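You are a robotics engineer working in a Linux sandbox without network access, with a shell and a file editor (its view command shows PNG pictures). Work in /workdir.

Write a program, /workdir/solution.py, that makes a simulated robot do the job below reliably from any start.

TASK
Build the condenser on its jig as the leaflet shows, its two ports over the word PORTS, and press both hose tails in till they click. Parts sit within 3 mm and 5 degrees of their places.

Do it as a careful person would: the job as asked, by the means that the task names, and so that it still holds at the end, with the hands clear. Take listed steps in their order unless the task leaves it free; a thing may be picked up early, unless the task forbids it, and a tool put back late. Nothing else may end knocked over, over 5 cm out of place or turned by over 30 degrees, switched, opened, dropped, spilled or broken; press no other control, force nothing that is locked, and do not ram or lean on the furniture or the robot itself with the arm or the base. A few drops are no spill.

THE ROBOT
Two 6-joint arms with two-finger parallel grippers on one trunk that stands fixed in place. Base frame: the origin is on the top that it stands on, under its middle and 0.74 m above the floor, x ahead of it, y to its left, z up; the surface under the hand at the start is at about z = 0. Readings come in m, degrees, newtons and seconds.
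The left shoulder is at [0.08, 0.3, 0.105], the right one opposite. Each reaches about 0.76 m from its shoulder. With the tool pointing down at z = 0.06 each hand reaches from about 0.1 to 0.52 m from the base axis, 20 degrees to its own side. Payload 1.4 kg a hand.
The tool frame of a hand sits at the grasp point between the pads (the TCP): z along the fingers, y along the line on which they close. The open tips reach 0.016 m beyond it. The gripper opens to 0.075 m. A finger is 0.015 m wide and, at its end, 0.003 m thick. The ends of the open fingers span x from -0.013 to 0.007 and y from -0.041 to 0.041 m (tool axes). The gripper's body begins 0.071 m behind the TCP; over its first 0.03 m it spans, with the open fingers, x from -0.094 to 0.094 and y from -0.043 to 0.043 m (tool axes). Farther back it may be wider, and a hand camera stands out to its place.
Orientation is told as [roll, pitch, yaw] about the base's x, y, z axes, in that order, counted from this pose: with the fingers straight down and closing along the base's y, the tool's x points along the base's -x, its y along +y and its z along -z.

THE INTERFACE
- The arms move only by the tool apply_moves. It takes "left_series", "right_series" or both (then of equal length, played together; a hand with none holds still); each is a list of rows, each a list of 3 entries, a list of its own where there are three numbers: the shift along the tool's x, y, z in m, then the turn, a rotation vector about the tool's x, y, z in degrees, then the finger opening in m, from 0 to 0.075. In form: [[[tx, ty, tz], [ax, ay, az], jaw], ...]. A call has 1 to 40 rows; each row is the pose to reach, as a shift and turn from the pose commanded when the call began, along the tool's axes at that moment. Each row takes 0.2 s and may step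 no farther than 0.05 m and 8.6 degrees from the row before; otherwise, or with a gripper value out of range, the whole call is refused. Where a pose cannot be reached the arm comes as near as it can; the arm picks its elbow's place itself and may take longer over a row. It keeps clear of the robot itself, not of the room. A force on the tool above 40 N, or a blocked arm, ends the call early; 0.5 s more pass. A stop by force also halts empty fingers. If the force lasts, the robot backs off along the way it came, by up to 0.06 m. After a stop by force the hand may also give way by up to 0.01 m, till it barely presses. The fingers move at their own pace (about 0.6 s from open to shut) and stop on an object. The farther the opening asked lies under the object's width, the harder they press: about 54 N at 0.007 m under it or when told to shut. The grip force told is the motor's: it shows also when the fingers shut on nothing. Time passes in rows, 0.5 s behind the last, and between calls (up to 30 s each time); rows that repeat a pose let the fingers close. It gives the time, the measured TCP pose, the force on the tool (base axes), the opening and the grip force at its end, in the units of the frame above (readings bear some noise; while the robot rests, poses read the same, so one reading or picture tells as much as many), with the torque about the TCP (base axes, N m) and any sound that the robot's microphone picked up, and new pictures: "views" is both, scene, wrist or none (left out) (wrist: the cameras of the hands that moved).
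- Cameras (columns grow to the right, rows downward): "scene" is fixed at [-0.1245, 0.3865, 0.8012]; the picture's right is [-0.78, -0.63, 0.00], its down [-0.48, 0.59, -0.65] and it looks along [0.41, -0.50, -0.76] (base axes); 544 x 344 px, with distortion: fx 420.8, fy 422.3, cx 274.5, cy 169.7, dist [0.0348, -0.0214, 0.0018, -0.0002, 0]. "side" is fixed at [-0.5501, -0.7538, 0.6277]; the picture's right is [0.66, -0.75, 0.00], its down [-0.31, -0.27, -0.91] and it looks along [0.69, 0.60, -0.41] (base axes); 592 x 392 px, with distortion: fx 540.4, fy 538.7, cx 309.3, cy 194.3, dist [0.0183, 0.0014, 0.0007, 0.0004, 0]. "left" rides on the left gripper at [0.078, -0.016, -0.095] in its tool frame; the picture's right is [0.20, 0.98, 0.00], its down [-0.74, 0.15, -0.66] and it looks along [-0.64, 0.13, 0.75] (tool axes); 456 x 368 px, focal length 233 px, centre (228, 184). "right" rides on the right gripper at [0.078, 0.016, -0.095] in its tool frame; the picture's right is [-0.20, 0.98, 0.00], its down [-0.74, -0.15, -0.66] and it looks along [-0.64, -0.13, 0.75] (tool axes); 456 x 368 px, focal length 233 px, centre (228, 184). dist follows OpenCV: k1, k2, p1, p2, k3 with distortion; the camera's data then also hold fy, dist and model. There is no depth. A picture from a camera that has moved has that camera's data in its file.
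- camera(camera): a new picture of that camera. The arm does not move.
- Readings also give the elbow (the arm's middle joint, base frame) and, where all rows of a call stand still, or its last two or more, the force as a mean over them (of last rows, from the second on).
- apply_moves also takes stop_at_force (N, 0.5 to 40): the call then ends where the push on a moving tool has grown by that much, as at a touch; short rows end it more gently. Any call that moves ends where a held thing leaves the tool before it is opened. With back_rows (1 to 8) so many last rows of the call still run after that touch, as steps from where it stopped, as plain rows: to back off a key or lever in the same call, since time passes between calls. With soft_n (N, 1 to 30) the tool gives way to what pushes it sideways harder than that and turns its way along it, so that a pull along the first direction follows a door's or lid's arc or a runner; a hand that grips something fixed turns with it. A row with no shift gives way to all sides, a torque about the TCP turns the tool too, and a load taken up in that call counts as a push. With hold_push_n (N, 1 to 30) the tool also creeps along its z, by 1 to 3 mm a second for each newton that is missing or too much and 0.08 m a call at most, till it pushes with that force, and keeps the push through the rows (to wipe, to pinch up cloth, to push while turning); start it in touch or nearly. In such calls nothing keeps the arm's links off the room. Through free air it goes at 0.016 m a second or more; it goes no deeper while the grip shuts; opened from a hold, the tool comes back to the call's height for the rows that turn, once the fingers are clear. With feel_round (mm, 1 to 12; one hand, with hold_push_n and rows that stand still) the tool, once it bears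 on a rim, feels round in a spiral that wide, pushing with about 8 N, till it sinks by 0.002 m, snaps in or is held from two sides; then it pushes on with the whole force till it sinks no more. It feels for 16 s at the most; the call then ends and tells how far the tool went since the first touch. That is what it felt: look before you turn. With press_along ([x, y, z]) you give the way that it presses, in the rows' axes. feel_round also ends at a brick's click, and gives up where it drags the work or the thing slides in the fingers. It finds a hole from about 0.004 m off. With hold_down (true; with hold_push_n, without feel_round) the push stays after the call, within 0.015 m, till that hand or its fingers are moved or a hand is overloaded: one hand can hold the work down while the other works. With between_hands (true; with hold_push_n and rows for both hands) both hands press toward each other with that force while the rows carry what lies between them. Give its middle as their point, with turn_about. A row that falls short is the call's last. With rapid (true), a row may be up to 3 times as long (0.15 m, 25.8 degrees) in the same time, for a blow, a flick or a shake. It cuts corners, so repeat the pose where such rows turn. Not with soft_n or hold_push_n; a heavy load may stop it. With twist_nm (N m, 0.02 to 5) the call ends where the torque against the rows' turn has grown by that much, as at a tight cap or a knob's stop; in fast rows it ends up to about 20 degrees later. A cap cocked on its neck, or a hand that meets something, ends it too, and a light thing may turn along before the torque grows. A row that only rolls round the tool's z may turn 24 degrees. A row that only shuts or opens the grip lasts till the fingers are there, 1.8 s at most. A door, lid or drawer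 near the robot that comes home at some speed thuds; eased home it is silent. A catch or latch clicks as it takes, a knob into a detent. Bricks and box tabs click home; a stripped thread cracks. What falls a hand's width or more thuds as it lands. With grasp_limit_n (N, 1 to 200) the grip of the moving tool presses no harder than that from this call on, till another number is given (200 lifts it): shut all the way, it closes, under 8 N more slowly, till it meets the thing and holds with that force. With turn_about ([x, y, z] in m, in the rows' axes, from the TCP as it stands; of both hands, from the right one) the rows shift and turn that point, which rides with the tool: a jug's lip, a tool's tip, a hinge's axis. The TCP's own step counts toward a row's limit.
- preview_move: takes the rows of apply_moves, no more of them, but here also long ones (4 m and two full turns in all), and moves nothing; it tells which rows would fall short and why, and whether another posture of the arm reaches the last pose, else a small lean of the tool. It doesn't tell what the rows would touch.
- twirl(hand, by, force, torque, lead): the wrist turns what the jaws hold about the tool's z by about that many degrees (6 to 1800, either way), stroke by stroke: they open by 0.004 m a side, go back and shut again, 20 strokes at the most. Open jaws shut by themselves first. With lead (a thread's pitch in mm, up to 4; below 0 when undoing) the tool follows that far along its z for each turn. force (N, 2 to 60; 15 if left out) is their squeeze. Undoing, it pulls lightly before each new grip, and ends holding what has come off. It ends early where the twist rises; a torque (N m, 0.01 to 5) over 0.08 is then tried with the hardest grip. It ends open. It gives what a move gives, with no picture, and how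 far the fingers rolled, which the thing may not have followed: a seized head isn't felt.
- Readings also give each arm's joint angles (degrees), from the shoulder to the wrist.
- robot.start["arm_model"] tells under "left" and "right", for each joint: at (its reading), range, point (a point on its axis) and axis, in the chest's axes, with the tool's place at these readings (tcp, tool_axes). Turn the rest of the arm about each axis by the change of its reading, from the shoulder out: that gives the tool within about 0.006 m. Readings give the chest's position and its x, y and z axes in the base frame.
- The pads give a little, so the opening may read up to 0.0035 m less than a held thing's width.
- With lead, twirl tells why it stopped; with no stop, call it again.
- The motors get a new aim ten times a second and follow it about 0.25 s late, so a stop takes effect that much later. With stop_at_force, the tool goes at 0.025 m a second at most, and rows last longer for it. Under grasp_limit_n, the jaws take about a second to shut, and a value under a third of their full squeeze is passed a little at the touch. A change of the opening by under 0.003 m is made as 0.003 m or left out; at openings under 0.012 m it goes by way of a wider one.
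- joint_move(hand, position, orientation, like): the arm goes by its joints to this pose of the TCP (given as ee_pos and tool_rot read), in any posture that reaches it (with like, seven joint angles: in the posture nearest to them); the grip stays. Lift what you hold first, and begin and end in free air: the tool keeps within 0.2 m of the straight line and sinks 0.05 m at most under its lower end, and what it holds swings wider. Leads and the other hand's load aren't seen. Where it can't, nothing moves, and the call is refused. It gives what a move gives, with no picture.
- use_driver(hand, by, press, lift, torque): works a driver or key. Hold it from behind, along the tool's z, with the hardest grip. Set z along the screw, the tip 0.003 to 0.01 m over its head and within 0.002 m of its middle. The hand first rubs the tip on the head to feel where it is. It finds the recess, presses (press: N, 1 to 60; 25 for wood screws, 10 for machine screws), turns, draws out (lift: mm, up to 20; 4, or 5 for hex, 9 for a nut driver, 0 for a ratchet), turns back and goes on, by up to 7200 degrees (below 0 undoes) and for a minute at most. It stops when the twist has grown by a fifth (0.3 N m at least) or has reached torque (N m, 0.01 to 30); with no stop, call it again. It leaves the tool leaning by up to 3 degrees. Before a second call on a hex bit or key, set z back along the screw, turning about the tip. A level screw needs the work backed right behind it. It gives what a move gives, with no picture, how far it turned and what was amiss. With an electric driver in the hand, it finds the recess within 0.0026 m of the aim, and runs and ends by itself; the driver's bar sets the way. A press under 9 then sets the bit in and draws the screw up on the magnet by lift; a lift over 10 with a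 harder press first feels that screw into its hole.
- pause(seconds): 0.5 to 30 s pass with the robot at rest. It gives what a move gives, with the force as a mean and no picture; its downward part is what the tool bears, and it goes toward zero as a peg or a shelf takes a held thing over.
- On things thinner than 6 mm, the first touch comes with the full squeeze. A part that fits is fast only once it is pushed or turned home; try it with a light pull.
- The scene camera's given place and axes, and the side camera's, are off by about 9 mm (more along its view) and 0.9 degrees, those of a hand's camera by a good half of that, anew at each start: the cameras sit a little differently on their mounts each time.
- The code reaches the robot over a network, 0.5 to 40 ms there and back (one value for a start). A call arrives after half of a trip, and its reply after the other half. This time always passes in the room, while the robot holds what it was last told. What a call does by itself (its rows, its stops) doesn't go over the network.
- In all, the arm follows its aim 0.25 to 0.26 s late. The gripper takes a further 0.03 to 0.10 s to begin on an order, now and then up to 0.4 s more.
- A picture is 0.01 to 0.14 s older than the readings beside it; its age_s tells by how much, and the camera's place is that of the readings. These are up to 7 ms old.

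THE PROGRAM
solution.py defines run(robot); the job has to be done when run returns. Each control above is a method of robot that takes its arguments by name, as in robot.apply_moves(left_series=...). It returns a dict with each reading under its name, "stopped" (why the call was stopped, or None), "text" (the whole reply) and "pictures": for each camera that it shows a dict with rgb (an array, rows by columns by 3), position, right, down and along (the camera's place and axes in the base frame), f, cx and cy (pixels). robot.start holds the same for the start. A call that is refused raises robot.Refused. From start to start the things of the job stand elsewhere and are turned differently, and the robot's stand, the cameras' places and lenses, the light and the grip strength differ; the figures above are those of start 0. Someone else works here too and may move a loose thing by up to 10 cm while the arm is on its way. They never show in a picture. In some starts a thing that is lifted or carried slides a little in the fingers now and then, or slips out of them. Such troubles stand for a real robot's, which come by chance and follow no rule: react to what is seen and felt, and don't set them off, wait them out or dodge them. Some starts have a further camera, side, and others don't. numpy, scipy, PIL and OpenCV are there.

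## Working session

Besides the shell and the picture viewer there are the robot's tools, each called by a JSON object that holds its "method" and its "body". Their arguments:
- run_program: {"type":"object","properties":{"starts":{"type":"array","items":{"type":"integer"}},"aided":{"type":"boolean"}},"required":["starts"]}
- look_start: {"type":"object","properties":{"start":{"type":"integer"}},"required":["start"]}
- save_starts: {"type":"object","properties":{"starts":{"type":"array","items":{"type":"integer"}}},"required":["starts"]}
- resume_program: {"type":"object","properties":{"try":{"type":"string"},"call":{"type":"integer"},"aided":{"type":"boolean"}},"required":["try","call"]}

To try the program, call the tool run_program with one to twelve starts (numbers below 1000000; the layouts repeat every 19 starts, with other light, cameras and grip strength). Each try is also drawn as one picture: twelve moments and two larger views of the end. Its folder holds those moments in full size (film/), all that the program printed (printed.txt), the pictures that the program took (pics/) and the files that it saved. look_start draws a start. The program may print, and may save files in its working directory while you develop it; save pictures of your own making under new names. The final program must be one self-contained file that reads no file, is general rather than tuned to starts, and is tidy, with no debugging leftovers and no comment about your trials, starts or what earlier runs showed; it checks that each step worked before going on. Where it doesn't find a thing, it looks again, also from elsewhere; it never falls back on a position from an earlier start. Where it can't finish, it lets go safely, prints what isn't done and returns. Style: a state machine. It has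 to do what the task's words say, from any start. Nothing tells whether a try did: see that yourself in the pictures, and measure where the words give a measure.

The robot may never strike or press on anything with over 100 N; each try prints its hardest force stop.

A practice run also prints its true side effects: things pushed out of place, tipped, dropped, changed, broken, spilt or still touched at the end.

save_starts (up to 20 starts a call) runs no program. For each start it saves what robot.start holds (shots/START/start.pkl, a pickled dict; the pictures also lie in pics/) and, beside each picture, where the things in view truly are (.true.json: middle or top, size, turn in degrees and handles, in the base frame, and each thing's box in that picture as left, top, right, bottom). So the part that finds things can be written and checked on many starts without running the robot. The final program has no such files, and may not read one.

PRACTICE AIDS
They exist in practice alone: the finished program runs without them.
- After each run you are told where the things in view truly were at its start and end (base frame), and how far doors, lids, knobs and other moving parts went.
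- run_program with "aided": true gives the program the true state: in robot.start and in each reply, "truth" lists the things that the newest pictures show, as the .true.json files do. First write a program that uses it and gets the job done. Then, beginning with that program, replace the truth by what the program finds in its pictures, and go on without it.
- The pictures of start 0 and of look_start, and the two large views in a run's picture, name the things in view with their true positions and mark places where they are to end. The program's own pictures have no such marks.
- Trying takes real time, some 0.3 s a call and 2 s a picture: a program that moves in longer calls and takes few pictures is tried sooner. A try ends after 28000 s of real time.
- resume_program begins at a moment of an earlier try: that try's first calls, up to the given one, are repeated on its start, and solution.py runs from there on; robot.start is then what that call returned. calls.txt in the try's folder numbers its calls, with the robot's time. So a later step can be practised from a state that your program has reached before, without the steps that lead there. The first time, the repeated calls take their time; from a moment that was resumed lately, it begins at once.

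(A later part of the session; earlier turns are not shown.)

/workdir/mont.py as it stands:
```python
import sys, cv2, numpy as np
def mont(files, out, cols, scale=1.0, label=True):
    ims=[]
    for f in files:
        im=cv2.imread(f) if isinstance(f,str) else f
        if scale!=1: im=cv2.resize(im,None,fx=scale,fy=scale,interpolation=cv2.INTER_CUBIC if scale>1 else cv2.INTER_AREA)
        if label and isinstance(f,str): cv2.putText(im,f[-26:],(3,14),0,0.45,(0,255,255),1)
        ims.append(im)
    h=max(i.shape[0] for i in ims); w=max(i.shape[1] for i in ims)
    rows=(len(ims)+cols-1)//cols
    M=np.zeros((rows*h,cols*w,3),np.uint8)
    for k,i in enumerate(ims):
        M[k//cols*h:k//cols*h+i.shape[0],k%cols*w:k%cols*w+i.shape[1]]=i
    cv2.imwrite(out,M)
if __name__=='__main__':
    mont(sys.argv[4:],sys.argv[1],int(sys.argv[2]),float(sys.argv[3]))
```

```bash
cd /workdir && cat src/p5_view.py src/p6_fit.py
```

```text
# ---------------------------------------------------------------- pictures

class View:
    """A hand camera's picture, with how both arms stood when it was taken."""

    def __init__(self, arm, picture):
        self.arm, self.rgb = arm, np.asarray(picture["rgb"])
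        self.focal, self.centre = picture["f"], np.array([picture["cx"], picture["cy"]]) - 0.5
        self.q, self.play, self.width = arm.q.copy(), arm.play, arm.width
        self.told_mount = inverse(arm.chain.tool(arm.q)) @ told_pose(picture)
        self.stray = arm.play * np.eye(6)[0]      # of the joints from their calibration
        self.mate = arm.other.q.copy(), arm.other.width
        self.locate()

    def locate(self):
        self.joints = self.arm.bent(self.q) + self.stray
        self.tool = self.arm.base @ self.arm.chain.tool(self.joints)
        self.eye = self.tool @ self.arm.mount

    def twists(self):
        """How the camera shifts and turns with each joint: 6 by 6."""
        points, axes = self.arm.chain.hinges(self.joints)
        points, axes = carry(self.arm.base, points), axes @ self.arm.base[:3, :3].T
        return np.c_[np.cross(axes, self.eye[:3, 3] - points), axes].T

    def project(self, points):
        """Pixels and depths of points."""
        local = (points - self.eye[:3, 3]) @ self.eye[:3, :3]
        depth = local[..., 2]
        return self.centre + self.focal * local[..., :2] / np.maximum(depth, 1e-3)[..., None], depth

    def rays(self, pixels):
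        flat = (pixels - self.centre) / self.focal
        return unit(np.concatenate([flat, np.ones_like(flat[..., :1])], -1)) @ self.eye[:3, :3].T

    def paint(self, mask, corners):
        """Marks the convex hull of points in a mask."""
        pixels, depth = self.project(corners)
        if np.sum(depth > 0.01) > 2:
            pixels = np.clip(pixels[depth > 0.01], -4000, 4000).round().astype(np.int32)
            cv2.fillConvexPoly(mask, cv2.convexHull(pixels), 1)

    def robot(self):
        """Both hands, and spheres that cover the other arm and its camera."""
        mate, (q, width) = self.arm.other, self.mate
        tool = mate.base @ mate.chain.tool(mate.bent(q))
        centres, radii = mate.balls(q)
        stalk = np.linspace(centres[-1], carry(tool, mate.mount[:3, 3]), 12)
        return ([Body("hand", self.arm.shape(self.width)[0], self.tool), Body("hand", mate.shape(width)[0], tool)],
                np.r_[centres, stalk], np.r_[radii, [0.009] * 11, 0.02])

    def robot_hit(self, rays):
        """How far along each ray the robot is met."""
        hands, centres, radii = self.robot()
        eye = self.eye[:3, 3]
        along = rays @ (centres - eye).T
        chord = along ** 2 - np.sum((centres - eye) ** 2, 1) + radii ** 2
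        reach = np.where((chord > 0) & (along > 0), along - np.sqrt(np.abs(chord)), np.inf)
        return np.min([reach.min(1)] + [hand.hit(eye, rays) for hand in hands], axis=0)

    @cached_property
    def hidden(self):
        """Where the robot itself is in the picture."""
        hands, centres, radii = self.robot()
        mask = np.zeros(self.rgb.shape[:2], np.uint8)
        for hand in hands:
            for solid in hand.solids:
                self.paint(mask, carry(hand.frame, solid.corners))
        for centre, radius in zip(centres, radii):
            self.paint(mask, centre + radius * BALL)
        return cv2.dilate(mask, np.ones((5, 5), np.uint8))

    def within(self, pixels, depth, border=2):
        corner = np.array(self.rgb.shape[1::-1]) - 1 - border
        return (depth > 0.03) & np.all((pixels >= border) & (pixels <= corner), axis=-1)

    @cached_property
    def colours(self):
        """Two channels: how much brighter (a logarithm) and how much warmer than the table."""
        rgb = cv2.GaussianBlur(self.rgb.astype(np.float32), (0, 0), 0.6)
        total = rgb.sum(2) + 45
        channels = np.dstack([np.log(total), (rgb[..., 0] - rgb[..., 2]) / total])
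        pixels, depth = self.project(TABLE)
        column, row = pixels[self.within(pixels, depth)].round().astype(int).T
        table = channels[row, column][self.hidden[row, column] == 0]
        return channels - np.float32(np.percentile(table, 35, axis=0) if len(table) > 20 else (6, 0.03))

    @cached_property
    def slopes(self):
        """Slopes of both channels to the right, then downward."""
        scaled = self.colours * np.array([1, 3], np.float32)
        return np.dstack([cv2.Scharr(scaled, cv2.CV_32F, *way, scale=1 / 32) for way in ((1, 0), (0, 1))])

    @cached_property
    def features(self):
        """Pixels and descriptors of the spots that stand out."""
        grey = cv2.cvtColor(self.rgb, cv2.COLOR_RGB2GRAY)
        free = 1 - cv2.dilate(self.hidden, np.ones((11, 11), np.uint8))
        sift = cv2.SIFT_create(900, 4, contrastThreshold=0.016, enable_precise_upscale=True)
        keys, marks = sift.detectAndCompute(grey, free)
        if len(keys) < 2:
            return np.zeros((0, 2)), np.zeros((0, 128), np.float32)
        return np.array([key.pt for key in keys]), np.sqrt(marks / marks.sum(1, keepdims=True))


TABLE = np.array(list(itertools.product(np.arange(0.04, 0.5, 0.02), np.arange(-0.55, 0.55, 0.02), [0])))
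BALL = unit(np.array([p for p in itertools.product((-1, 0, 1), repeat=3) if any(p)], float))


# ------------------------------------------------------------- calibration

JOINT_SCATTER = np.array([0.1, 0.07, 0.07, 0.07, 0.07, 0.07]) * DEG
STRAY = 1.6 * JOINT_SCATTER


def matches(a, b, tolerance):
    """Pairs of features that look alike and whose rays meet within so many pixels."""
    (here, marks), (there, others) = a.features, b.features
    if min(len(here), len(there)) < 10:
        return np.zeros((0, 2), int)
    rays, other_rays = a.rays(here), b.rays(there)
    base = unit(b.eye[:3, 3] - a.eye[:3, 3])
    skew = np.abs(unit(np.cross(base, rays)) @ other_rays.T) * a.focal
    meet = (skew < tolerance) & ((rays @ base)[:, None] > other_rays @ base - tolerance / a.focal)
    unlike = np.where(meet, 2 - 2 * marks @ others.T, 0.55)
    best, second = np.partition(unlike, 1, axis=1)[:, :2].T
    mate = unlike.argmin(1)
    good = np.flatnonzero((best < 0.6 * second) & (best < 0.25) & (unlike.argmin(0)[mate] == np.arange(len(here))))
    pairs = np.c_[good, mate[good]]
    if tolerance > 10:
        flat = [(view.features[0][index] - view.centre) / view.focal for view, index in zip((a, b), pairs.T)]
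        agree = cv2.findEssentialMat(*flat, np.eye(3), cv2.USAC_MAGSAC, 0.999, 1 / a.focal)[1] if len(pairs) >= 10 else None
        pairs = pairs[:0] if agree is None or agree.sum() < 10 else pairs[agree.ravel() > 0]
    return pairs if len(pairs) >= 5 else pairs[:0]


def tracks(views, tolerance):
    """Spots of the room that several views show: view, spot and pixel of each sighting."""
    pixels = [view.features[0] for view in views]
    first = np.cumsum([0] + [len(found) for found in pixels])
    links = [matches(views[a], views[b], tolerance) + first[[a, b]]
             for a, b in itertools.combinations(range(len(views)), 2)]
    links = np.concatenate(links)
    graph = sparse.coo_matrix((np.ones(len(links)), links.T), shape=(first[-1],) * 2)
    spot = connected_components(graph, directed=False)[1]
    seen_in = np.repeat(np.arange(len(views)), np.diff(first))
    sightings = np.bincount(spot)
    witnesses = np.bincount(np.unique(spot * len(views) + seen_in) // len(views))
    keep = ((witnesses >= 3) & (witnesses >= 0.8 * sightings))[spot]
    return seen_in[keep], np.unique(spot[keep], return_inverse=True)[1], np.concatenate(pixels)[keep]


def summed(index, values):
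    total = np.zeros((index.max() + 1,) + values.shape[1:])
    np.add.at(total, index, values)
    return total


def adjust(rig):
    """Bundle adjustment of a rig's views on the room's texture.

    Returns how firmly that holds the rig's unknowns."""
    focal, centre, count = rig.views[0].focal, rig.views[0].centre, len(rig.views)
    moved = np.zeros(rig.twists().shape[2])
    for step, tolerance in enumerate([30, 20, 12, 8, 5, 3, 2, 1.5, 1, 1, 2, 1.5, 1] + [0.7] * 6):
        if step in (0, 10):
            seen_in, spot, pixels = tracks(rig.views, 3 if step else 60)
            if len(spot) < 100:
                raise Trouble("the pictures have too little in common")
        eyes = np.array([view.eye for view in rig.views])[seen_in]
        if step <= 10:
            rays = unit(np.einsum("nij,nj->ni", eyes[:, :3, :3], np.c_[(pixels - centre) / focal, 0 * spot + 1]))
            across = np.eye(3) - rays[:, :, None] * rays[:, None]
            spots = np.linalg.solve(summed(spot, across) + 1e-9 * np.eye(3),
                                    summed(spot, across @ eyes[:, :3, 3:]))[..., 0]
        sight = spots[spot] - eyes[:, :3, 3]
        local = np.einsum("nji,nj->ni", eyes[:, :3, :3], sight)
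        depth = np.maximum(local[:, 2:], 0.05)
        miss = centre + focal * local[:, :2] / depth - pixels
        weight = (local[:, 2] > 0.05) / (tolerance ** 2 + np.sum(miss ** 2, 1))
        by_local = focal / depth[..., None] * np.concatenate(
            [np.broadcast_to(np.eye(2), (len(spot), 2, 2)), -(local[:, :2] / depth)[..., None]], 2)
        by_spot = by_local @ np.swapaxes(eyes[:, :3, :3], 1, 2)
        slopes = np.concatenate([-by_spot, np.cross(by_spot, sight[:, None]), by_spot, miss[..., None]], 2)
        normal = np.swapaxes(slopes, 1, 2) @ slopes * weight[:, None, None]

        # The spots are eliminated, which leaves equations for the cameras alone.
        cameras, ties = np.zeros((count, 6, 10)), np.zeros((len(spots), count, 6, 3))
        np.add.at(cameras, seen_in, normal[:, :6])
        np.add.at(ties, (spot, seen_in), normal[:, :6, 6:9])
        ties, own = ties.reshape(len(spots), -1, 3), summed(spot, normal[:, 6:9])
        loose = np.linalg.inv(own[:, :, 6:9] + 10 * np.eye(3))
        stiffness = block_diag(*cameras[:, :, :6]) - np.tensordot(ties @ loose, ties, ([0, 2], [0, 2]))
        pull = cameras[:, :, 9].ravel() - np.einsum("pij,pj->i", ties @ loose, own[:, :, 9])
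        twists = rig.twists().reshape(6 * count, -1)
        stiffness = twists.T @ stiffness @ twists + np.eye(len(moved))
        change = -np.linalg.solve(stiffness, twists.T @ pull + moved)
        spots -= (loose @ (own[:, :, 9] + (twists @ change) @ ties)[..., None])[..., 0]
        rig.move(change)
        moved += change
    return stiffness


class Calibration:
    """Each arm's foot, joint zeros, camera mount and sag, with each view's stray."""

    def __init__(self, arms, views):
        self.arms, self.views = arms, views
        for arm in arms:
            told = np.array([view.told_mount for view in views if view.arm is arm])
            arm.told_mount = pose(np.median(told[:, :3, 3], axis=0), squared(told[:, :3, :3].mean(0)))
        own = np.r_[[7 * MM] * 3, [0.7 * DEG] * 3, [1.8 * DEG] * 6, [5 * MM] * 3, [0.5 * DEG] * 3,
                    0.25 * JOINT_GIVE + 1e-6]
        spread = np.r_[np.tile(own, len(arms)), np.tile(JOINT_SCATTER, len(views))]
        self.values, self.root = np.zeros(len(spread)), np.diag(spread)      # root of their covariance
        self.plays = np.array([view.play * np.eye(6)[0] for view in views])
        self.move(0 * self.values)
        self.root = self.root @ np.linalg.cholesky(np.linalg.inv(adjust(self)))

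    def move(self, step):
        self.values += self.root @ step
        shared, strays = np.split(self.values, [24 * len(self.arms)])
        for arm, (base, zero, mount, give) in zip(self.arms, shared.reshape(-1, 4, 6)):
            foot = pose(arm.chain.points[0])
            arm.base, arm.mount = nudged(foot, base) @ inverse(foot), nudged(arm.told_mount, mount)
            arm.zero, arm.give = zero.copy(), JOINT_GIVE + give
        for view, stray in zip(self.views, self.plays + strays.reshape(-1, 6)):
            view.stray = stray
            view.locate()

    def twists(self):
        """How each camera shifts and turns with a step."""
        twists = np.zeros((len(self.views), 6, len(self.values)))
        for k, view in enumerate(self.views):
            arm, joints = view.arm, view.twists()
            own, stray = 24 * self.arms.index(arm), 24 * len(self.arms) + 6 * k
            twists[k, :, own:own + 24] = np.c_[about(np.eye(6), view.eye[:3, 3] - arm.chain.points[0]), joints,
                                               freedom(1, 1, view.tool[:3, :3]), joints * arm.chain.weight(view.q)]
            twists[k, :, stray:stray + 6] = joints
        return twists @ self.root


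class Strays:
    """Lets the joints of each view stand a little off their calibration."""

    def __init__(self, views, size=1.0):
        self.views, self.spread = views, size * STRAY

    def move(self, step):
        for view, stray in zip(self.views, step.reshape(-1, 6)):
            view.stray = view.stray + self.spread * stray
            view.locate()

    def twists(self):
        return block_diag(*(view.twists() * self.spread for view in self.views)).reshape(len(self.views), 6, -1)


class Steady:
    """Views that stay as they are."""

    def __init__(self, views):
        self.views = views

    def move(self, step):
        pass

    def twists(self):
        return np.zeros((len(self.views), 6, 0))



# --------------------------------------------------------- fitting outlines

def sampled(image, pixels):
    return cv2.remap(image, pixels.astype(np.float32), None, cv2.INTER_LINEAR, borderMode=cv2.BORDER_REPLICATE)


def visible_outline(view, body, scene):
    """Points of a body's outline that a view can show, their pixels and normals,
    and on which side of each the colour should be warmer."""
    eye = view.eye[:3, 3]
    points, tangents = body.outline(eye, 2.5 * np.linalg.norm(body.place - eye) / view.focal)
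    pixels, depth = view.project(points)
    along = view.project(points + 0.1 * MM * tangents)[0] - pixels
    keep = view.within(pixels, depth, 3) & (np.linalg.norm(along, axis=1) > 0.03 * MM * view.focal / np.abs(depth))
    points, pixels, normals = points[keep], pixels[keep], unit(along[keep]) @ [[0, 1], [-1, 0]]
    if len(points) == 0:
        return points, pixels, normals, np.zeros(0)
    rays = view.rays(pixels + np.array([0, -1.5, 1.5])[:, None, None] * normals).reshape(-1, 3)
    others = [other for other in scene if other is not body]
    hits = np.array([thing.hit(eye, rays) for thing in [body] + others] + [view.robot_hit(rays)])
    hits = hits.reshape(len(hits), 3, -1)
    distance = np.linalg.norm(points - eye, axis=1)
    keep = (hits[0, 0] > distance - 1.2 * MM) & (hits[1:, 0].min(0) > distance - 0.5 * MM)
    keep &= hits[1:, 1:].min((0, 1)) > np.minimum(hits[0, 1:].min(0), distance) - 4 * MM
    keep &= points[:, 2] > -1 * MM
    warm = np.array([thing.kind in COLOURED for thing in [body] + others] + [False])
    warm = (warm[hits.argmin(0)] & np.isfinite(hits.min(0))).astype(float)
    return points[keep], pixels[keep], normals[keep], (warm[2] - warm[1])[keep]


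def edges_near(view, pixels, normals, warmer, reach):
    """The clearest edges along each normal: how far off (pixels), and how clear (0 to 1)."""
    steps = np.arange(-reach - 1, reach + 1.1, 0.5)
    slopes = sampled(view.slopes, pixels[:, None] + steps[:, None] * normals[:, None])
    across = slopes[..., :2] * normals[:, None, :1] + slopes[..., 2:] * normals[:, None, 1:]
    power = np.sum(across ** 2, -1)
    size = np.sqrt(power)
    clear = power / (power + 0.035 ** 2) * (power / (np.sum(slopes ** 2, -1) + 1e-9)) ** 2
    agrees = np.clip(0.55 + across[..., 1] * warmer[:, None] / 0.08, 0.25, 1)
    clear *= np.where(warmer[:, None] != 0, agrees, 0.7)
    before, here, after = size[:, :-2], size[:, 1:-1], size[:, 2:]
    clear = clear[:, 1:-1] * ((here >= before) & (here > after))
    offsets = steps[1:-1] + 0.25 * np.clip((after - before) / np.maximum(2 * here - before - after, 1e-9), -1, 1)
    best = np.argsort(-clear, axis=1)[:, :5]
    return np.take_along_axis(offsets, best, 1), np.take_along_axis(clear, best, 1)


class Fit:
    """Moves loose bodies, and the views of a rig a little, till the outlines lie on edges.

    loose maps bodies to their freedom; marks are bodies that are known and steady
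    the views; scene is all that may hide something; a body in riders moves with
    the hand of the view that it maps to."""

    def __init__(self, rig, loose, marks=(), scene=(), riders=None):
        self.rig, self.views, self.loose, self.riders = rig, rig.views, loose, riders or {}
        self.bodies = list(loose) + list(marks)
        self.scene = self.bodies + [body for body in scene if body not in self.bodies]
        self.first = 6 * len(loose)      # of the rig's unknowns
        self.moved = np.zeros(self.first + rig.twists().shape[2])

    def sight(self, reach):
        """Finds the edges near all outlines, and how each unknown moves the outlines."""
        found, cameras = [], self.rig.twists()
        for v, view in enumerate(self.views):
            for b, body in enumerate(self.bodies):
                points, pixels, normals, warmer = visible_outline(view, body, self.scene)
                if len(points) < 4:
                    continue
                sight = points - view.eye[:3, 3]
                depth = sight @ view.eye[:3, 2]
                slant = np.sum(normals * (pixels - view.centre), 1) / view.focal
                push = np.c_[normals, -slant] @ view.eye[:3, :3].T * (view.focal / depth)[:, None]
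                by_twist = np.c_[push, np.cross(points - body.place, push)]
                twists = np.zeros((6, len(self.moved)))
                twists[:, self.first:] -= about(cameras[v], body.place - view.eye[:3, 3])
                if body in self.loose:
                    twists[:, 6 * b:6 * b + 6] = self.loose[body]
                if body in self.riders:
                    rider = self.riders[body]
                    twists[:, self.first:] += about(cameras[self.views.index(rider)], body.place - rider.eye[:3, 3])
                found.append((by_twist @ twists, *edges_near(view, pixels, normals, warmer, reach),
                              np.tile([b, v], (len(points), 1))))
        found.append((np.zeros((0, len(self.moved))), np.zeros((0, 5)), np.zeros((0, 5)), np.zeros((0, 2), int)))
        self.slope, self.offsets, self.clear, self.source = map(np.concatenate, zip(*found))
        self.step = np.zeros(len(self.moved))

    def likeness(self, shifts, blur):
        misses = self.offsets - shifts[..., None]
        return misses, self.clear * np.exp(-0.5 * (misses / blur) ** 2)

    def search(self, unknowns, reach, blur=1.2):
        """Tries many values of some unknowns and keeps the best."""
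        rows = np.flatnonzero(np.abs(self.slope[:, unknowns]).max(1, initial=0) > 0.2)
        rows = rows[::len(rows) // 500 + 1]
        if len(rows) == 0:
            return
        grid = np.arange(-reach - 2, reach + 2.1, 0.5)
        table = (self.clear[rows, None] * np.exp(-0.5 * ((self.offsets[rows, None] - grid[:, None]) / blur) ** 2)).max(2)
        table[:, [0, -1]] = 0
        chance = np.random.default_rng(0)
        best = self.step[None, unknowns]
        base = self.slope[rows] @ self.step - self.slope[rows][:, unknowns] @ best[0]
        for spread in (1.2, 0.4, 0.2, 0.1):
            tries = np.r_[best, best[chance.integers(len(best), size=1200)]
                          + spread * chance.normal(size=(1200, best.shape[1]))]
            index = np.clip((base + tries @ self.slope[rows][:, unknowns].T - grid[0]) * 2 + 0.5, 0, len(grid) - 1)
            score = table[np.arange(len(rows)), index.astype(int)].sum(1)
            score -= 0.004 * len(rows) * np.sum((self.moved[unknowns] + tries) ** 2, 1)
            best = tries[np.argsort(-score)[:20]]
        self.step[unknowns] = best[0]

    def refine(self, blurs):
        for blur in blurs:
            misses, like = self.likeness(self.slope @ self.step, blur)
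            share = like / (like.sum(1, keepdims=True) + 0.15)
            weight = 0.3 / max(blur, 0.5) ** 2
            stiffness = weight * (self.slope.T * share.sum(1)) @ self.slope + np.eye(len(self.step))
            self.step += np.linalg.solve(stiffness, weight * (share * misses).sum(1) @ self.slope - self.moved - self.step)
        self.doubt = np.linalg.inv(stiffness)
        self.hits = self.likeness(self.slope @ self.step, 0.7)[1].max(1)
        for (body, twists), step in zip(self.loose.items(), self.step.reshape(-1, 6)):
            body.frame = nudged(body.frame, twists @ step)
        grips = {body: inverse(view.tool) @ body.frame for body, view in self.riders.items()}
        self.rig.move(self.step[self.first:])
        for body, grip in grips.items():
            body.frame = self.riders[body].tool @ grip
        self.moved += self.step

    def run(self, reach=10):
        self.sight(reach)
        for b in range(len(self.loose)):
            self.search(np.arange(6 * b, 6 * b + 6), reach)
        self.refine([1.5, 1.2, 1, 1, 0.8, 0.8])
        self.sight(3)
        self.refine([1, 0.8, 0.7, 0.6, 0.5, 0.5, 0.5])
        return self

    def support(self, body, view=None):
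        """The share of a body's outline that lies on edges, and the number of its points."""
        rows = self.source[:, 0] == self.bodies.index(body)
        if view is not None:
            rows &= self.source[:, 1] == self.views.index(view)
        return self.hits[rows].sum() / max(rows.sum(), 1), rows.sum()
```

```bash
cd /workdir && cat src/p7_find.py src/p8_plan.py devkit.py dev_run.py
```

```text
# ---------------------------------------------------------- finding things

CELL = 4 * MM
LEVELS = mm(9, 24, 44, 60, 90, 120)


class Map:
    """How warm the views agree that the room over the table is, and how bright the table."""

    def __init__(self, views):
        self.xs, self.ys = np.arange(-0.04, 0.72, CELL), np.arange(-0.64, 0.56, CELL)
        self.warm = []
        for level in LEVELS:
            points = np.dstack(np.meshgrid(self.xs, self.ys, level, indexing="ij"))
            colours, shown = [], []
            for view in views:
                pixels, depth = view.project(points)
                colours.append(sampled(view.colours, pixels))
                shown.append(view.within(pixels, depth) & (sampled(view.hidden, pixels) == 0))
            colours, shown = np.array(colours), np.array(shown)
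            warm = np.clip((colours[..., 1] - 0.03) / 0.07, 0, 1)
            self.warm.append(((warm * shown).sum(0) / (shown.sum(0) + 0.3)) ** 2)
            if level == LEVELS[0]:
                self.light = [(np.clip(colours[..., 0], -0.4, 0.6) * shown).sum(0) / (shown.sum(0) + 0.3)]

    def peaks(self, layers, stencil, size, yaws):
        """Frames where a stencil (+1, 0 or -1 for points in its frame) matches, best first."""
        span = np.arange(-round(size / CELL), round(size / CELL) + 1) * CELL
        points = np.stack(np.meshgrid(span, span, LEVELS[:len(layers)], indexing="ij"), -1)
        scores = []
        for yaw in yaws:
            signs = stencil(carry(spin(-yaw), points))
            weights = (signs > 0) / np.sum(signs > 0) - (signs < 0) / np.sum(signs < 0)
            scores.append(sum(cv2.filter2D(layer, -1, weights[..., k]) for k, layer in enumerate(layers)))
        best, yaw = np.max(scores, axis=0), np.argmax(scores, axis=0)
        cells = np.argwhere((best == ndimage.maximum_filter(best, 7)) & (best > 0.15))
        return [(best[i, j], pose((self.xs[i], self.ys[j], 0)) @ spin(yaws[yaw[i, j]]))
                for i, j in sorted(cells, key=lambda cell: -best[tuple(cell)])]

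    def guesses(self, kind, rest=np.eye(4)):
        """Likely places of a kind of thing that rests in a certain way."""
        body = part(kind, rest)
        size = np.linalg.norm(body.skin()[:, :2], axis=1).max() + 20 * MM

        def solid(points):
            gap = body.gap(points)
            return (gap < -1 * MM) * 1.0 - ((gap > 6 * MM) & (gap < 20 * MM))

        def label(points):
            gap = Body("label", [LABEL]).gap(points * (1, 1, 0) + 10 * MM * EZ)
            return (gap < 0) * 1.0 - ((gap > 3 * MM) & (np.abs(points[..., :2]).max(-1) < 0.06))

        def foot(points):
            gap = body.gap(points)
            return ((gap < -2 * MM) * 1.0 - ((gap > 4 * MM) & (gap < 20 * MM))) * (points[..., 0] < -0.07)

        if kind == "jig":
            return self.peaks(self.light, label, size, np.arange(0, 360, 10) * DEG)
        if kind == "leaflet":
            return self.peaks(self.light, foot, size, np.arange(-30, 31, 3) * DEG)
        round_ = kind in ("tube", "collar", "cone") and abs(rest[2, 2]) > 0.9
        return self.peaks(self.warm, solid, size, np.arange(0, 1 if round_ else 360, 10) * DEG)



def overlap(a, b):
    def within(body, other):
        centres = carry(body.frame, np.array([solid.ball[0] for solid in body.solids]))
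        return other.gap(np.r_[body.skin(), centres]).min() < -4 * MM
    return within(a, b) or within(b, a)


def pinpoint(body, views, scene):
    """Slides a body about till it fits the views; tells how well it does."""
    size = ball_round(body.skin())[1]
    shift = max(6 * MM, size / 20)
    for _ in range(1 + (size > 0.2) * 2):
        fit = Fit(Steady(views), {body: freedom([shift, shift, 2 * MM], [0, 0, min(8 * DEG, 0.01 / size)])},
                  scene=scene).run(12)
    share, count = fit.support(body)
    return share * count / (count + 30)


def find(kind, count, chart, views, scene):
    """Up to so many things of a kind that stand clear of the scene, the surest first."""
    found = []
    for rest in RESTS.get(kind, [np.eye(4)]):
        guesses = [(score, frame) for score, frame in chart.guesses(kind, rest)
                   if not any(overlap(part(kind, frame @ rest), other) for other in scene)]
        for score, frame in guesses[:count + 2]:
            if score > 0.5 * guesses[min(count, len(guesses)) - 1][0]:
                for angle in TURNS.get(kind, [0]):
                    body = part(kind, frame @ spin(angle * DEG) @ rest)
                    found.append((pinpoint(body, views, scene), body))
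                    body.frame[2, 3] = rest[2, 3]
    things = []
    for support, body in sorted(found, key=lambda entry: -entry[0]):
        if support > SURE.get(kind, 0.25) and not any(overlap(body, other) for other in things):
            things.append(body)
    return things[:count]


def on_pegs(board, views, scene):
    """A board's pegs, and the tubes that stand on them."""
    frames = [board.frame @ pose((x, 0, 16 * MM)) for x in PEGS]
    tubes = [part("tube", frame) for frame in frames]
    supports = [pinpoint(tube.at(tube.frame), views, scene + [t for t in tubes if t is not tube]) for tube in tubes]
    note("pegs", supports)
    return [part("peg", frame) for frame in frames] + [tube for tube, share in zip(tubes, supports) if share > 0.25]


RESTS = {"tail": [LYING]}
TURNS = {"collar": [0, 30, 60], "tail": [0, 180]}
SURE = {"cone": 0.33, "leaflet": 0.2}


# -------------------------------------------------------- grasps and seats

AZIMUTHS = np.arange(0, 360, 10) * DEG
# Steps of azimuth after which a part looks the same.
PERIODS = {"tube": 1, "collar": 9, "jacket": 36, "cone": 1, "tail": 1}
BACK = mm(0, 25, 50)      # how far the hand stands back on its way to or from a grasp
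LIFT = mm(20, 45)
HOVER = 17 * MM           # over a seat's entry
RELEASE = 10 * MM         # how much wider than a part the fingers open in its seat


class Grasp:
    """The tool's poses round a part's axis, in the part's frame, and the part's width there."""

    def __init__(self, width, height, lean, depth=0.0, cost=0.0):
        self.width, self.cost, self.name = width * MM, cost, "ends"
        self.opening = min(self.width + 24 * MM, OPEN)
        self.tools = pose(height * MM * EZ) @ spin(AZIMUTHS) @ lean @ pose(-depth * MM * EZ)


def leaning(width, height, tilt, depth=0.0, cost=0.0):
    grasp = Grasp(width, height, pointing(0, tilt * DEG), depth, cost)
    grasp.name = height, tilt
    return grasp


def tail_depth(tilt):
    """Keeps the fingertips 6.5 mm past the axis, and so just off the table."""
    return 16 - (6.5 - 4.5 * abs(np.cos(tilt * DEG))) / abs(np.sin(tilt * DEG))


GRASPS = {
    "tube": [leaning(16, 110, tilt, cost=abs(abs(tilt) - 25) / 20) for tilt in (15, 25, 35, 45, 55, -25, -45)],
    "collar": [leaning(58, height, tilt, cost=abs(tilt + 32) / 40)
               for height, tilt in ((23, -38), (22, -33), (20, -26), (20, 0), (20, 20), (20, 35))],
    "jacket": [leaning(54, height, tilt, cost=abs(tilt - 40) / 30 + (height - 80) / 50)
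               for height in (80, 94) for tilt in (20, 30, 40, 50, 60)],
    "cone": [leaning(24, 64, tilt, cost=abs(abs(tilt) - 30) / 30) for tilt in (10, 20, 30, 40, 50, -30, -45)],
    "tail": [leaning(width, height, tilt, tail_depth(tilt), (width < 20) * 1.0) for width, height in ((22, 7), (12, 25))
             for tilt in (-48, -55, -65, -78, -90, -105, -120, 55, 65, 78, 90, 105)]
    + [Grasp(47, 12, pointing(0, 90 * DEG, roll * DEG), 9.5, 2) for roll in (-90, 90)],
}


class Seat:
    """Where a part belongs.  It comes in along its own -z: it is clear of everything above
    the entry's height and may catch on a rim at each gate's.  Where the hand has no room,
    it is let go from one of the falls."""

    def __init__(self, name, kind, frame, entry, gates, falls=(0,), host=None):
        self.name, self.kind, self.plan, self.host = name, kind, frame, host
        self.entry, self.gates, self.falls = entry * MM, mm(*gates), mm(*falls)
        self.body = None      # the part, once it is in

    @property
    def frame(self):
        """A seat on the part of another seat, its host, moves with that part."""
        if self.host and self.host.body:
            return self.host.body.frame @ inverse(self.host.plan) @ self.plan
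        return self.plan

    def above(self, heights):
        return self.frame @ pose(np.multiply.outer(heights, EZ))

    def height(self, frame):
        return (frame[:3, 3] - self.frame[:3, 3]) @ self.frame[:3, 2]

    def nearest(self, frame, height):
        """The pose at a height over the seat that is turned most like a frame."""
        local = self.frame[:3, :3].T @ frame[:3, :3]
        angle = np.arctan2(local[1, 0] - local[0, 1], local[0, 0] + local[1, 1])
        period = PERIODS[self.kind]
        return self.above(height) @ spin(angle - (period > 1) * wrap(angle, period * AZIMUTHS[1]))


def seats_on(jig):
    """The leaflet's steps, in their order."""
    def at(x, y, z):
        return jig.frame @ pose((x, y, z * MM))

    jacket = Seat("the jacket", "jacket", at(0, 0, 29), 113, [113, 14])
    return ([Seat("a tube", "tube", at(x, y, 22), 60, [60], range(0, 31, 6)) for x, y in PINS]
            + [Seat("the lower collar", "collar", at(0, 0, 12), 130, [116], range(0, 31, 6)), jacket]
            + [Seat(f"the {name} hose tail", "tail", jacket.plan @ port @ pose(47 * MM * EZ), 11.3, [11.3], host=jacket)
               for name, port in zip(("lower", "upper"), PORTS)]
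            + [Seat("the upper collar", "collar", at(0, 0, 121), 21, [14, 7]),
               Seat("the cone", "cone", at(0, 0, 138), 14, [14])])


def strain(room, arm, tools, opening, ignore=()):
    """How tight each row of poses is for an arm, in reach and in room; infinite where it won't do."""
    q = arm.solve(tools)
    slack = arm.chain.slack(q).min(1)
    able = slack > 2 * DEG
    cost = np.full(len(tools), np.inf)
    if able.any():
        found = room.clearances(arm, q[able].reshape(-1, 6), opening, ignore=ignore)
        found = found.reshape(able.sum(), tools.shape[1], -1).min(1)
        tight = np.exp((3 * MM - np.maximum(found, 0)) / (4 * MM)).sum(1) + np.exp((4 - slack[able] / DEG) / 4)
        cost[able] = np.where(found.min(1) > 2 * MM, tight, np.inf)
    return cost


def backed(tools, distances=BACK):
    return tools[..., None, :, :] @ pose(np.multiply.outer(-distances, EZ))


def lifted(tools):
    return pose(np.outer(LIFT, EZ)) @ tools[:, None]


def taking(room, arm, body, grasp):
    """The cost of taking a body with a grasp, from each azimuth."""
    tools = body.frame @ grasp.tools
    cost = np.full(len(tools), np.inf)
    able = carry(tools, arm.shape(grasp.opening)[1])[..., 2].min(1) > 2 * MM
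    if able.any():
        cost[able] = strain(room, arm, backed(tools[able]), grasp.opening)
        able = np.isfinite(cost)
    if able.any():
        cost[able] += 0.3 * strain(room, arm, tools[able, None], grasp.width + 8 * MM)
        cost[able] += 0.3 * strain(room, arm, lifted(tools[able]), grasp.width, [body])
    return cost


def placing(room, arm, seat, tools, width, ignore):
    """The cost of seating a part that is held in these ways, and from what height it is let go."""
    heights = np.linspace(seat.falls[-1], seat.entry + HOVER, 5)[1:]
    way_in = strain(room, arm, seat.above(heights) @ tools[:, None], width + RELEASE, ignore)
    costs = np.full((len(seat.falls), len(tools)), np.inf)
    able = np.isfinite(way_in)
    for k, fall in reversed(list(enumerate(seat.falls))):
        if able.any():
            lowest = seat.above(fall) @ tools[able, None]
            costs[k, able] = strain(room, arm, lowest, width + RELEASE, ignore) + fall / (15 * MM)
            able = np.isfinite(costs[k])
    return 0.5 * way_in + costs.min(0), seat.falls[costs.argmin(0)]


class Way:
    """An arm and a grasp that bring a body into a seat."""

    def __init__(self, cost, arm, body, grasp, tool, seat, direct):
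        self.cost, self.arm, self.body, self.grasp, self.tool = cost, arm, body, grasp, tool
        self.seat, self.direct = seat, direct
        self.fall, self.correction = 0.0, np.eye(4)


def ways(room, bodies, seat, direct=True):
    """The ways to bring one of these bodies into a seat, or only to pick it up, the easiest first."""
    found, period = [], PERIODS[seat.kind]
    for arm, grasp in itertools.product(room.arms, GRASPS[seat.kind]):
        places = placing(room, arm, seat, grasp.tools, grasp.width, bodies)[0] if direct else 0 * AZIMUTHS
        places = np.resize(places.reshape(-1, period).min(0), len(AZIMUTHS))
        for body in bodies if np.isfinite(places).any() else ():
            costs = grasp.cost + taking(room, arm, body, grasp) + places
            found.append(Way(costs.min(), arm, body, grasp, grasp.tools[costs.argmin()], seat, direct))
    return sorted((way for way in found if way.cost < np.inf), key=lambda way: way.cost)


def resting_places(room, arm, rest):
    """Some free places on the table for the part that an arm holds, the easiest first."""
    places = room.chance.uniform((0.1, -0.45, 0), (0.44, 0.4, 0), (1500, 3))
    frames = pose(places) @ spin(room.chance.uniform(0, 2 * np.pi, len(places))) @ rest
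    tools = frames @ inverse(arm.load.frame)
    able = arm.chain.slack(arm.solve(tools)) > 5 * DEG
    frames, tools = frames[able], tools[able]
    able = gaps(room.pole + room.feet + room.things, carry(frames, arm.load.at(np.eye(4)).skin())).min(1) > 30 * MM
    frames, tools = frames[able][:150], tools[able][:150]
    costs = strain(room, arm, np.concatenate([backed(tools), lifted(tools)], 1), arm.width + RELEASE)
    return [arm.load.at(frames[k]) for k in np.argsort(costs)[:20] if costs[k] < np.inf]


def lookouts(room, arm, points, mate, blockers, liking):
    """Joint angles from which an arm's camera sees some points well, the best first.

    The other arm will stand at the q's in mate; liking rates the lines of sight."""
    middle = points.mean(0)
    q, eyes = vantages(arm, middle, (0.14, 0.19, 0.25, 0.32))
    q, eyes = np.r_[q, [arm.q]], np.r_[eyes, [arm.tool @ arm.mount]]
    sight = middle - eyes[:, :3, 3]
    local = carry(inverse(eyes), points)
    x, y = np.moveaxis(local[..., :2] / np.maximum(local[..., 2:], 1 * MM), -1, 0)
    framed = (np.abs(x) < 0.85) & (np.abs(y) < 0.68) & (y < 1.6 * np.abs(x) - 0.2)
    cost = (np.linalg.norm(sight, axis=1) / 0.15 - liking(unit(sight)) + 6 * (1 - framed.mean(1))
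            + np.maximum(q[:, 2] - 135 * DEG, 0) * 3 + 0.5 * travel(q, arm.q))
    cost[-1] -= 0.3
    found = []
    for batch in np.array_split(np.argsort(cost), len(cost) // 60 + 1):
        if found and cost[batch[0]] > min(found)[0]:
            break
        for k in batch[room.clearances(arm, q[batch], 0.0, mate=mate).min(1) > MARGIN - 5 * MM]:
            rays = points - eyes[k, :3, 3]
            reach = np.min([body.hit(eyes[k, :3, 3], unit(rays)) for body in blockers], axis=0)
            found.append((cost[k] + 4 * np.mean(reach < np.linalg.norm(rays, axis=1) - 2 * MM), k))
    return [q[k] for _, k in sorted(found)]
"""dev only: pickling of job state, drawing"""
import sys,pickle,time,types,io
sys.path.insert(0,'/workdir')
from core import *
import core
np.set_printoptions(precision=2,suppress=True,linewidth=200)
class Rob:
    def __init__(s,robot): s._r=robot; s.start=robot.start; s.Refused=robot.Refused; s.n=0; s.log=[]
    def __getattr__(s,name):
        f=getattr(s._r,name)
        def call(**kw):
            o=f(**kw); s.n+=1
            s.log.append((name,kw,{k:v for k,v in o.items() if k!='pictures'})); return o
        return call
class _P(pickle.Pickler):
    def persistent_id(s,o): return 'robot' if isinstance(o,Rob) or type(o).__name__=='NoRob' else None
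class NoRob: pass
def save(obj,f):
    with open(f,'wb') as h: _P(h).dump(obj)
def load(f,robot=None):
    class U(pickle.Unpickler):
        def persistent_load(s,p): return robot or NoRob()
    return U(open(f,'rb')).load()
def _vstate(s): return {k:v for k,v in s.__dict__.items() if k not in ('hidden','colours','warmth','slopes','maps','features')}
core.View.__getstate__=_vstate
def _astate(s): return {**s.__dict__,'shapes':{},'reply':{k:v for k,v in s.reply.items() if k!='pictures'}}
core.Arm.__getstate__=_astate
import json,glob
def truth_things(st):
    th={}
    for f in glob.glob(f'/workdir/shots/{st%19}/pics/*.true.json'):
        for t in json.load(open(f))['things']: th[(t['name'],tuple(t['centre']))]=t
    return list(th.values())
def truth_bodies(st):
    out=[]
    for t in truth_things(st):
        c=np.array(t['centre']); y=t['yaw']*DEG; n=t['name']; f=pose([c[0],c[1],0])@spin(y)
        if n=='vapour tube': out.append(part('tube',shifted(f,0.016*EZ)))
        if n=='drilled collar': out.append(part('collar',f))
        if n=='copper cone': out.append(part('cone',f))
        if n=='peg board': out.append(part('board',f))
        if n=='leaflet': out.append(part('leaflet',f@spin(90*DEG)))
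        if n=='water jacket': out.append(part('jacket',f@spin(-90*DEG)@pose([-0.01,0,0])))
        if n=='brass hose tail': out.append(part('tail',f@LYING))
    return out
def draw(v,bodies,scale=3,box=None):
    im=cv2.resize(v.rgb[...,::-1],None,fx=scale,fy=scale,interpolation=cv2.INTER_CUBIC)
    for b in bodies:
        e=carry(inverse(b.frame),v.eye[:3,3])
        L=[l for s in b.solids for l in s.outline(e,1.5*MM)]
        if not L: continue
        P=carry(b.frame,np.concatenate([l[0] for l in L])); d=P-v.eye[:3,3]; r=np.linalg.norm(d,axis=1)
        px,z=v.project(P[b.hit(v.eye[:3,3],d/r[:,None])>r-0.0015])
        for p in px[z>0.02]: cv2.circle(im,tuple(((p+0.5)*scale-0.5).round().astype(int)),1 if scale>2 else 0,(0,255,0),-1)
    return im
def crop(v,b,bodies,size=400,pad=1.15):
    c,r=ball_round(b.skin()); px,z=v.project(c); h=max(int(r/z*v.focal*pad),8); s=size/(2*h)
    M=np.array([[s,0,size/2-s*px[0]],[0,s,size/2-s*px[1]]])
    im=cv2.warpAffine(v.rgb[...,::-1],M,(size,size),flags=cv2.INTER_CUBIC)
    for b in bodies:
        e=carry(inverse(b.frame),v.eye[:3,3])
        L=[l for so in b.solids for l in so.outline(e,1.5*MM)]
        P=carry(b.frame,np.concatenate([l[0] for l in L])); d=P-v.eye[:3,3]; r=np.linalg.norm(d,axis=1)
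        p,z=v.project(P[b.hit(v.eye[:3,3],d/r[:,None])>r-0.0015])
        for u in (p@M[:,:2].T+M[:,2])[z>0.02].round().astype(int):
            if 0<=u[0]<size and 0<=u[1]<size: im[u[1],u[0]]=(0,255,0)
    return im
import os,traceback
from mont import mont
def fmt(w):
    if isinstance(w,np.ndarray): return '['+' '.join(fmt(x) for x in w)+']'
    if isinstance(w,(list,tuple)): return '('+' '.join(fmt(x) for x in w)+')'
    if isinstance(w,(float,np.floating)): return ('%.4f'%w if 0<abs(w)<0.005 and False else '%.2f'%w).rstrip('0').rstrip('.') if abs(w)>=0.005 else '0'
    return str(w)
def drive(robot,resume=None,until=None,pics=True,patch=None,maxsteps=400):
    """runs the state machine, logging to log.txt, pickling at each state"""
    robot=Rob(robot); log=open('log.txt','w',buffering=1); os.makedirs('st',exist_ok=True); os.makedirs('fit',exist_ok=True)
    core.note=lambda *w: print(*[fmt(x) for x in w],file=log)
    orun=core.Fit.run; cnt=[0]
    def frun(s,*a,**k):
        if pics and len(s.views)<=3: save((s,a),'fit/%04d_%03d.pkl'%(robot.n,cnt[0]+1))
        r=orun(s,*a,**k)
        if pics and len(s.views)<=3:
            cnt[0]+=1; cv2.imwrite('fit/%04d_%03d.jpg'%(robot.n,cnt[0]),np.hstack([draw(v,s.bodies,2) for v in s.views]),[1,90])
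        return r
    core.Fit.run=frun
    odrive=core.Arm.drive
    def adrive(s,*a,**k):
        r=odrive(s,*a,**k)
        if not r: core.note('!! drive',robot.n,s.reply['stopped'],s.reply['text'][:250].replace('\n',' '))
        return r
    core.Arm.drive=adrive
    if resume:
        job,name,n=load('/workdir/runs/'+resume,robot); robot.n=n
        for a in job.arms: a.clicked=False; a.note(robot.start)
        job.__dict__={'troubles':0,'surveys':1,**job.__dict__}
        for b in job.room.things: b.solids=MODELS[b.kind]
        if job.seats:
            new=seats_on(job.jig)
            for o,w in zip(job.seats,new):
                w.body=o.body
                if job.way and job.way.seat is o: job.way.seat=w
            job.seats=new
        state=getattr(job,name)
    else: job=Job(robot); state=job.wake
    if patch: state=patch(job) or state
    t=time.time()
    for _ in range(maxsteps):
        if not state or (until and until(job,state.__name__)): break
        core.note('>',state.__name__,robot.n,int(time.time()-t))
        save((job,state.__name__,robot.n),'st/%04d_%s.pkl'%(robot.n,state.__name__))
        try: state=job.step(state) if hasattr(job,'step') else state()
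        except Exception: core.note(traceback.format_exc()[-900:]); break
    if state: save((job,state.__name__,robot.n),'st/%04d_end.pkl'%robot.n)
    pickle.dump(robot.log,open('calls.pkl','wb'))
    print('calls',robot.n,'seated',len(job.seated),'wall',int(time.time()-t))
    return job,robot
import sys
# usage: dev_run.py RESUME|- UNTIL-expression [patch body]
r=None if sys.argv[1]=='-' else sys.argv[1]
patch=sys.argv[3] if len(sys.argv)>3 else 'pass'
open('/workdir/solution.py','w').write(f'''import os; os.environ['OMP_NUM_THREADS']=os.environ['OPENBLAS_NUM_THREADS']='1'
import sys; sys.path.insert(0,'/workdir')
from devkit import *
def patch(job):
    {patch}
def run(robot):
    drive(robot,resume={r!r},until=lambda job,name: {sys.argv[2]},patch=patch)
''')
```

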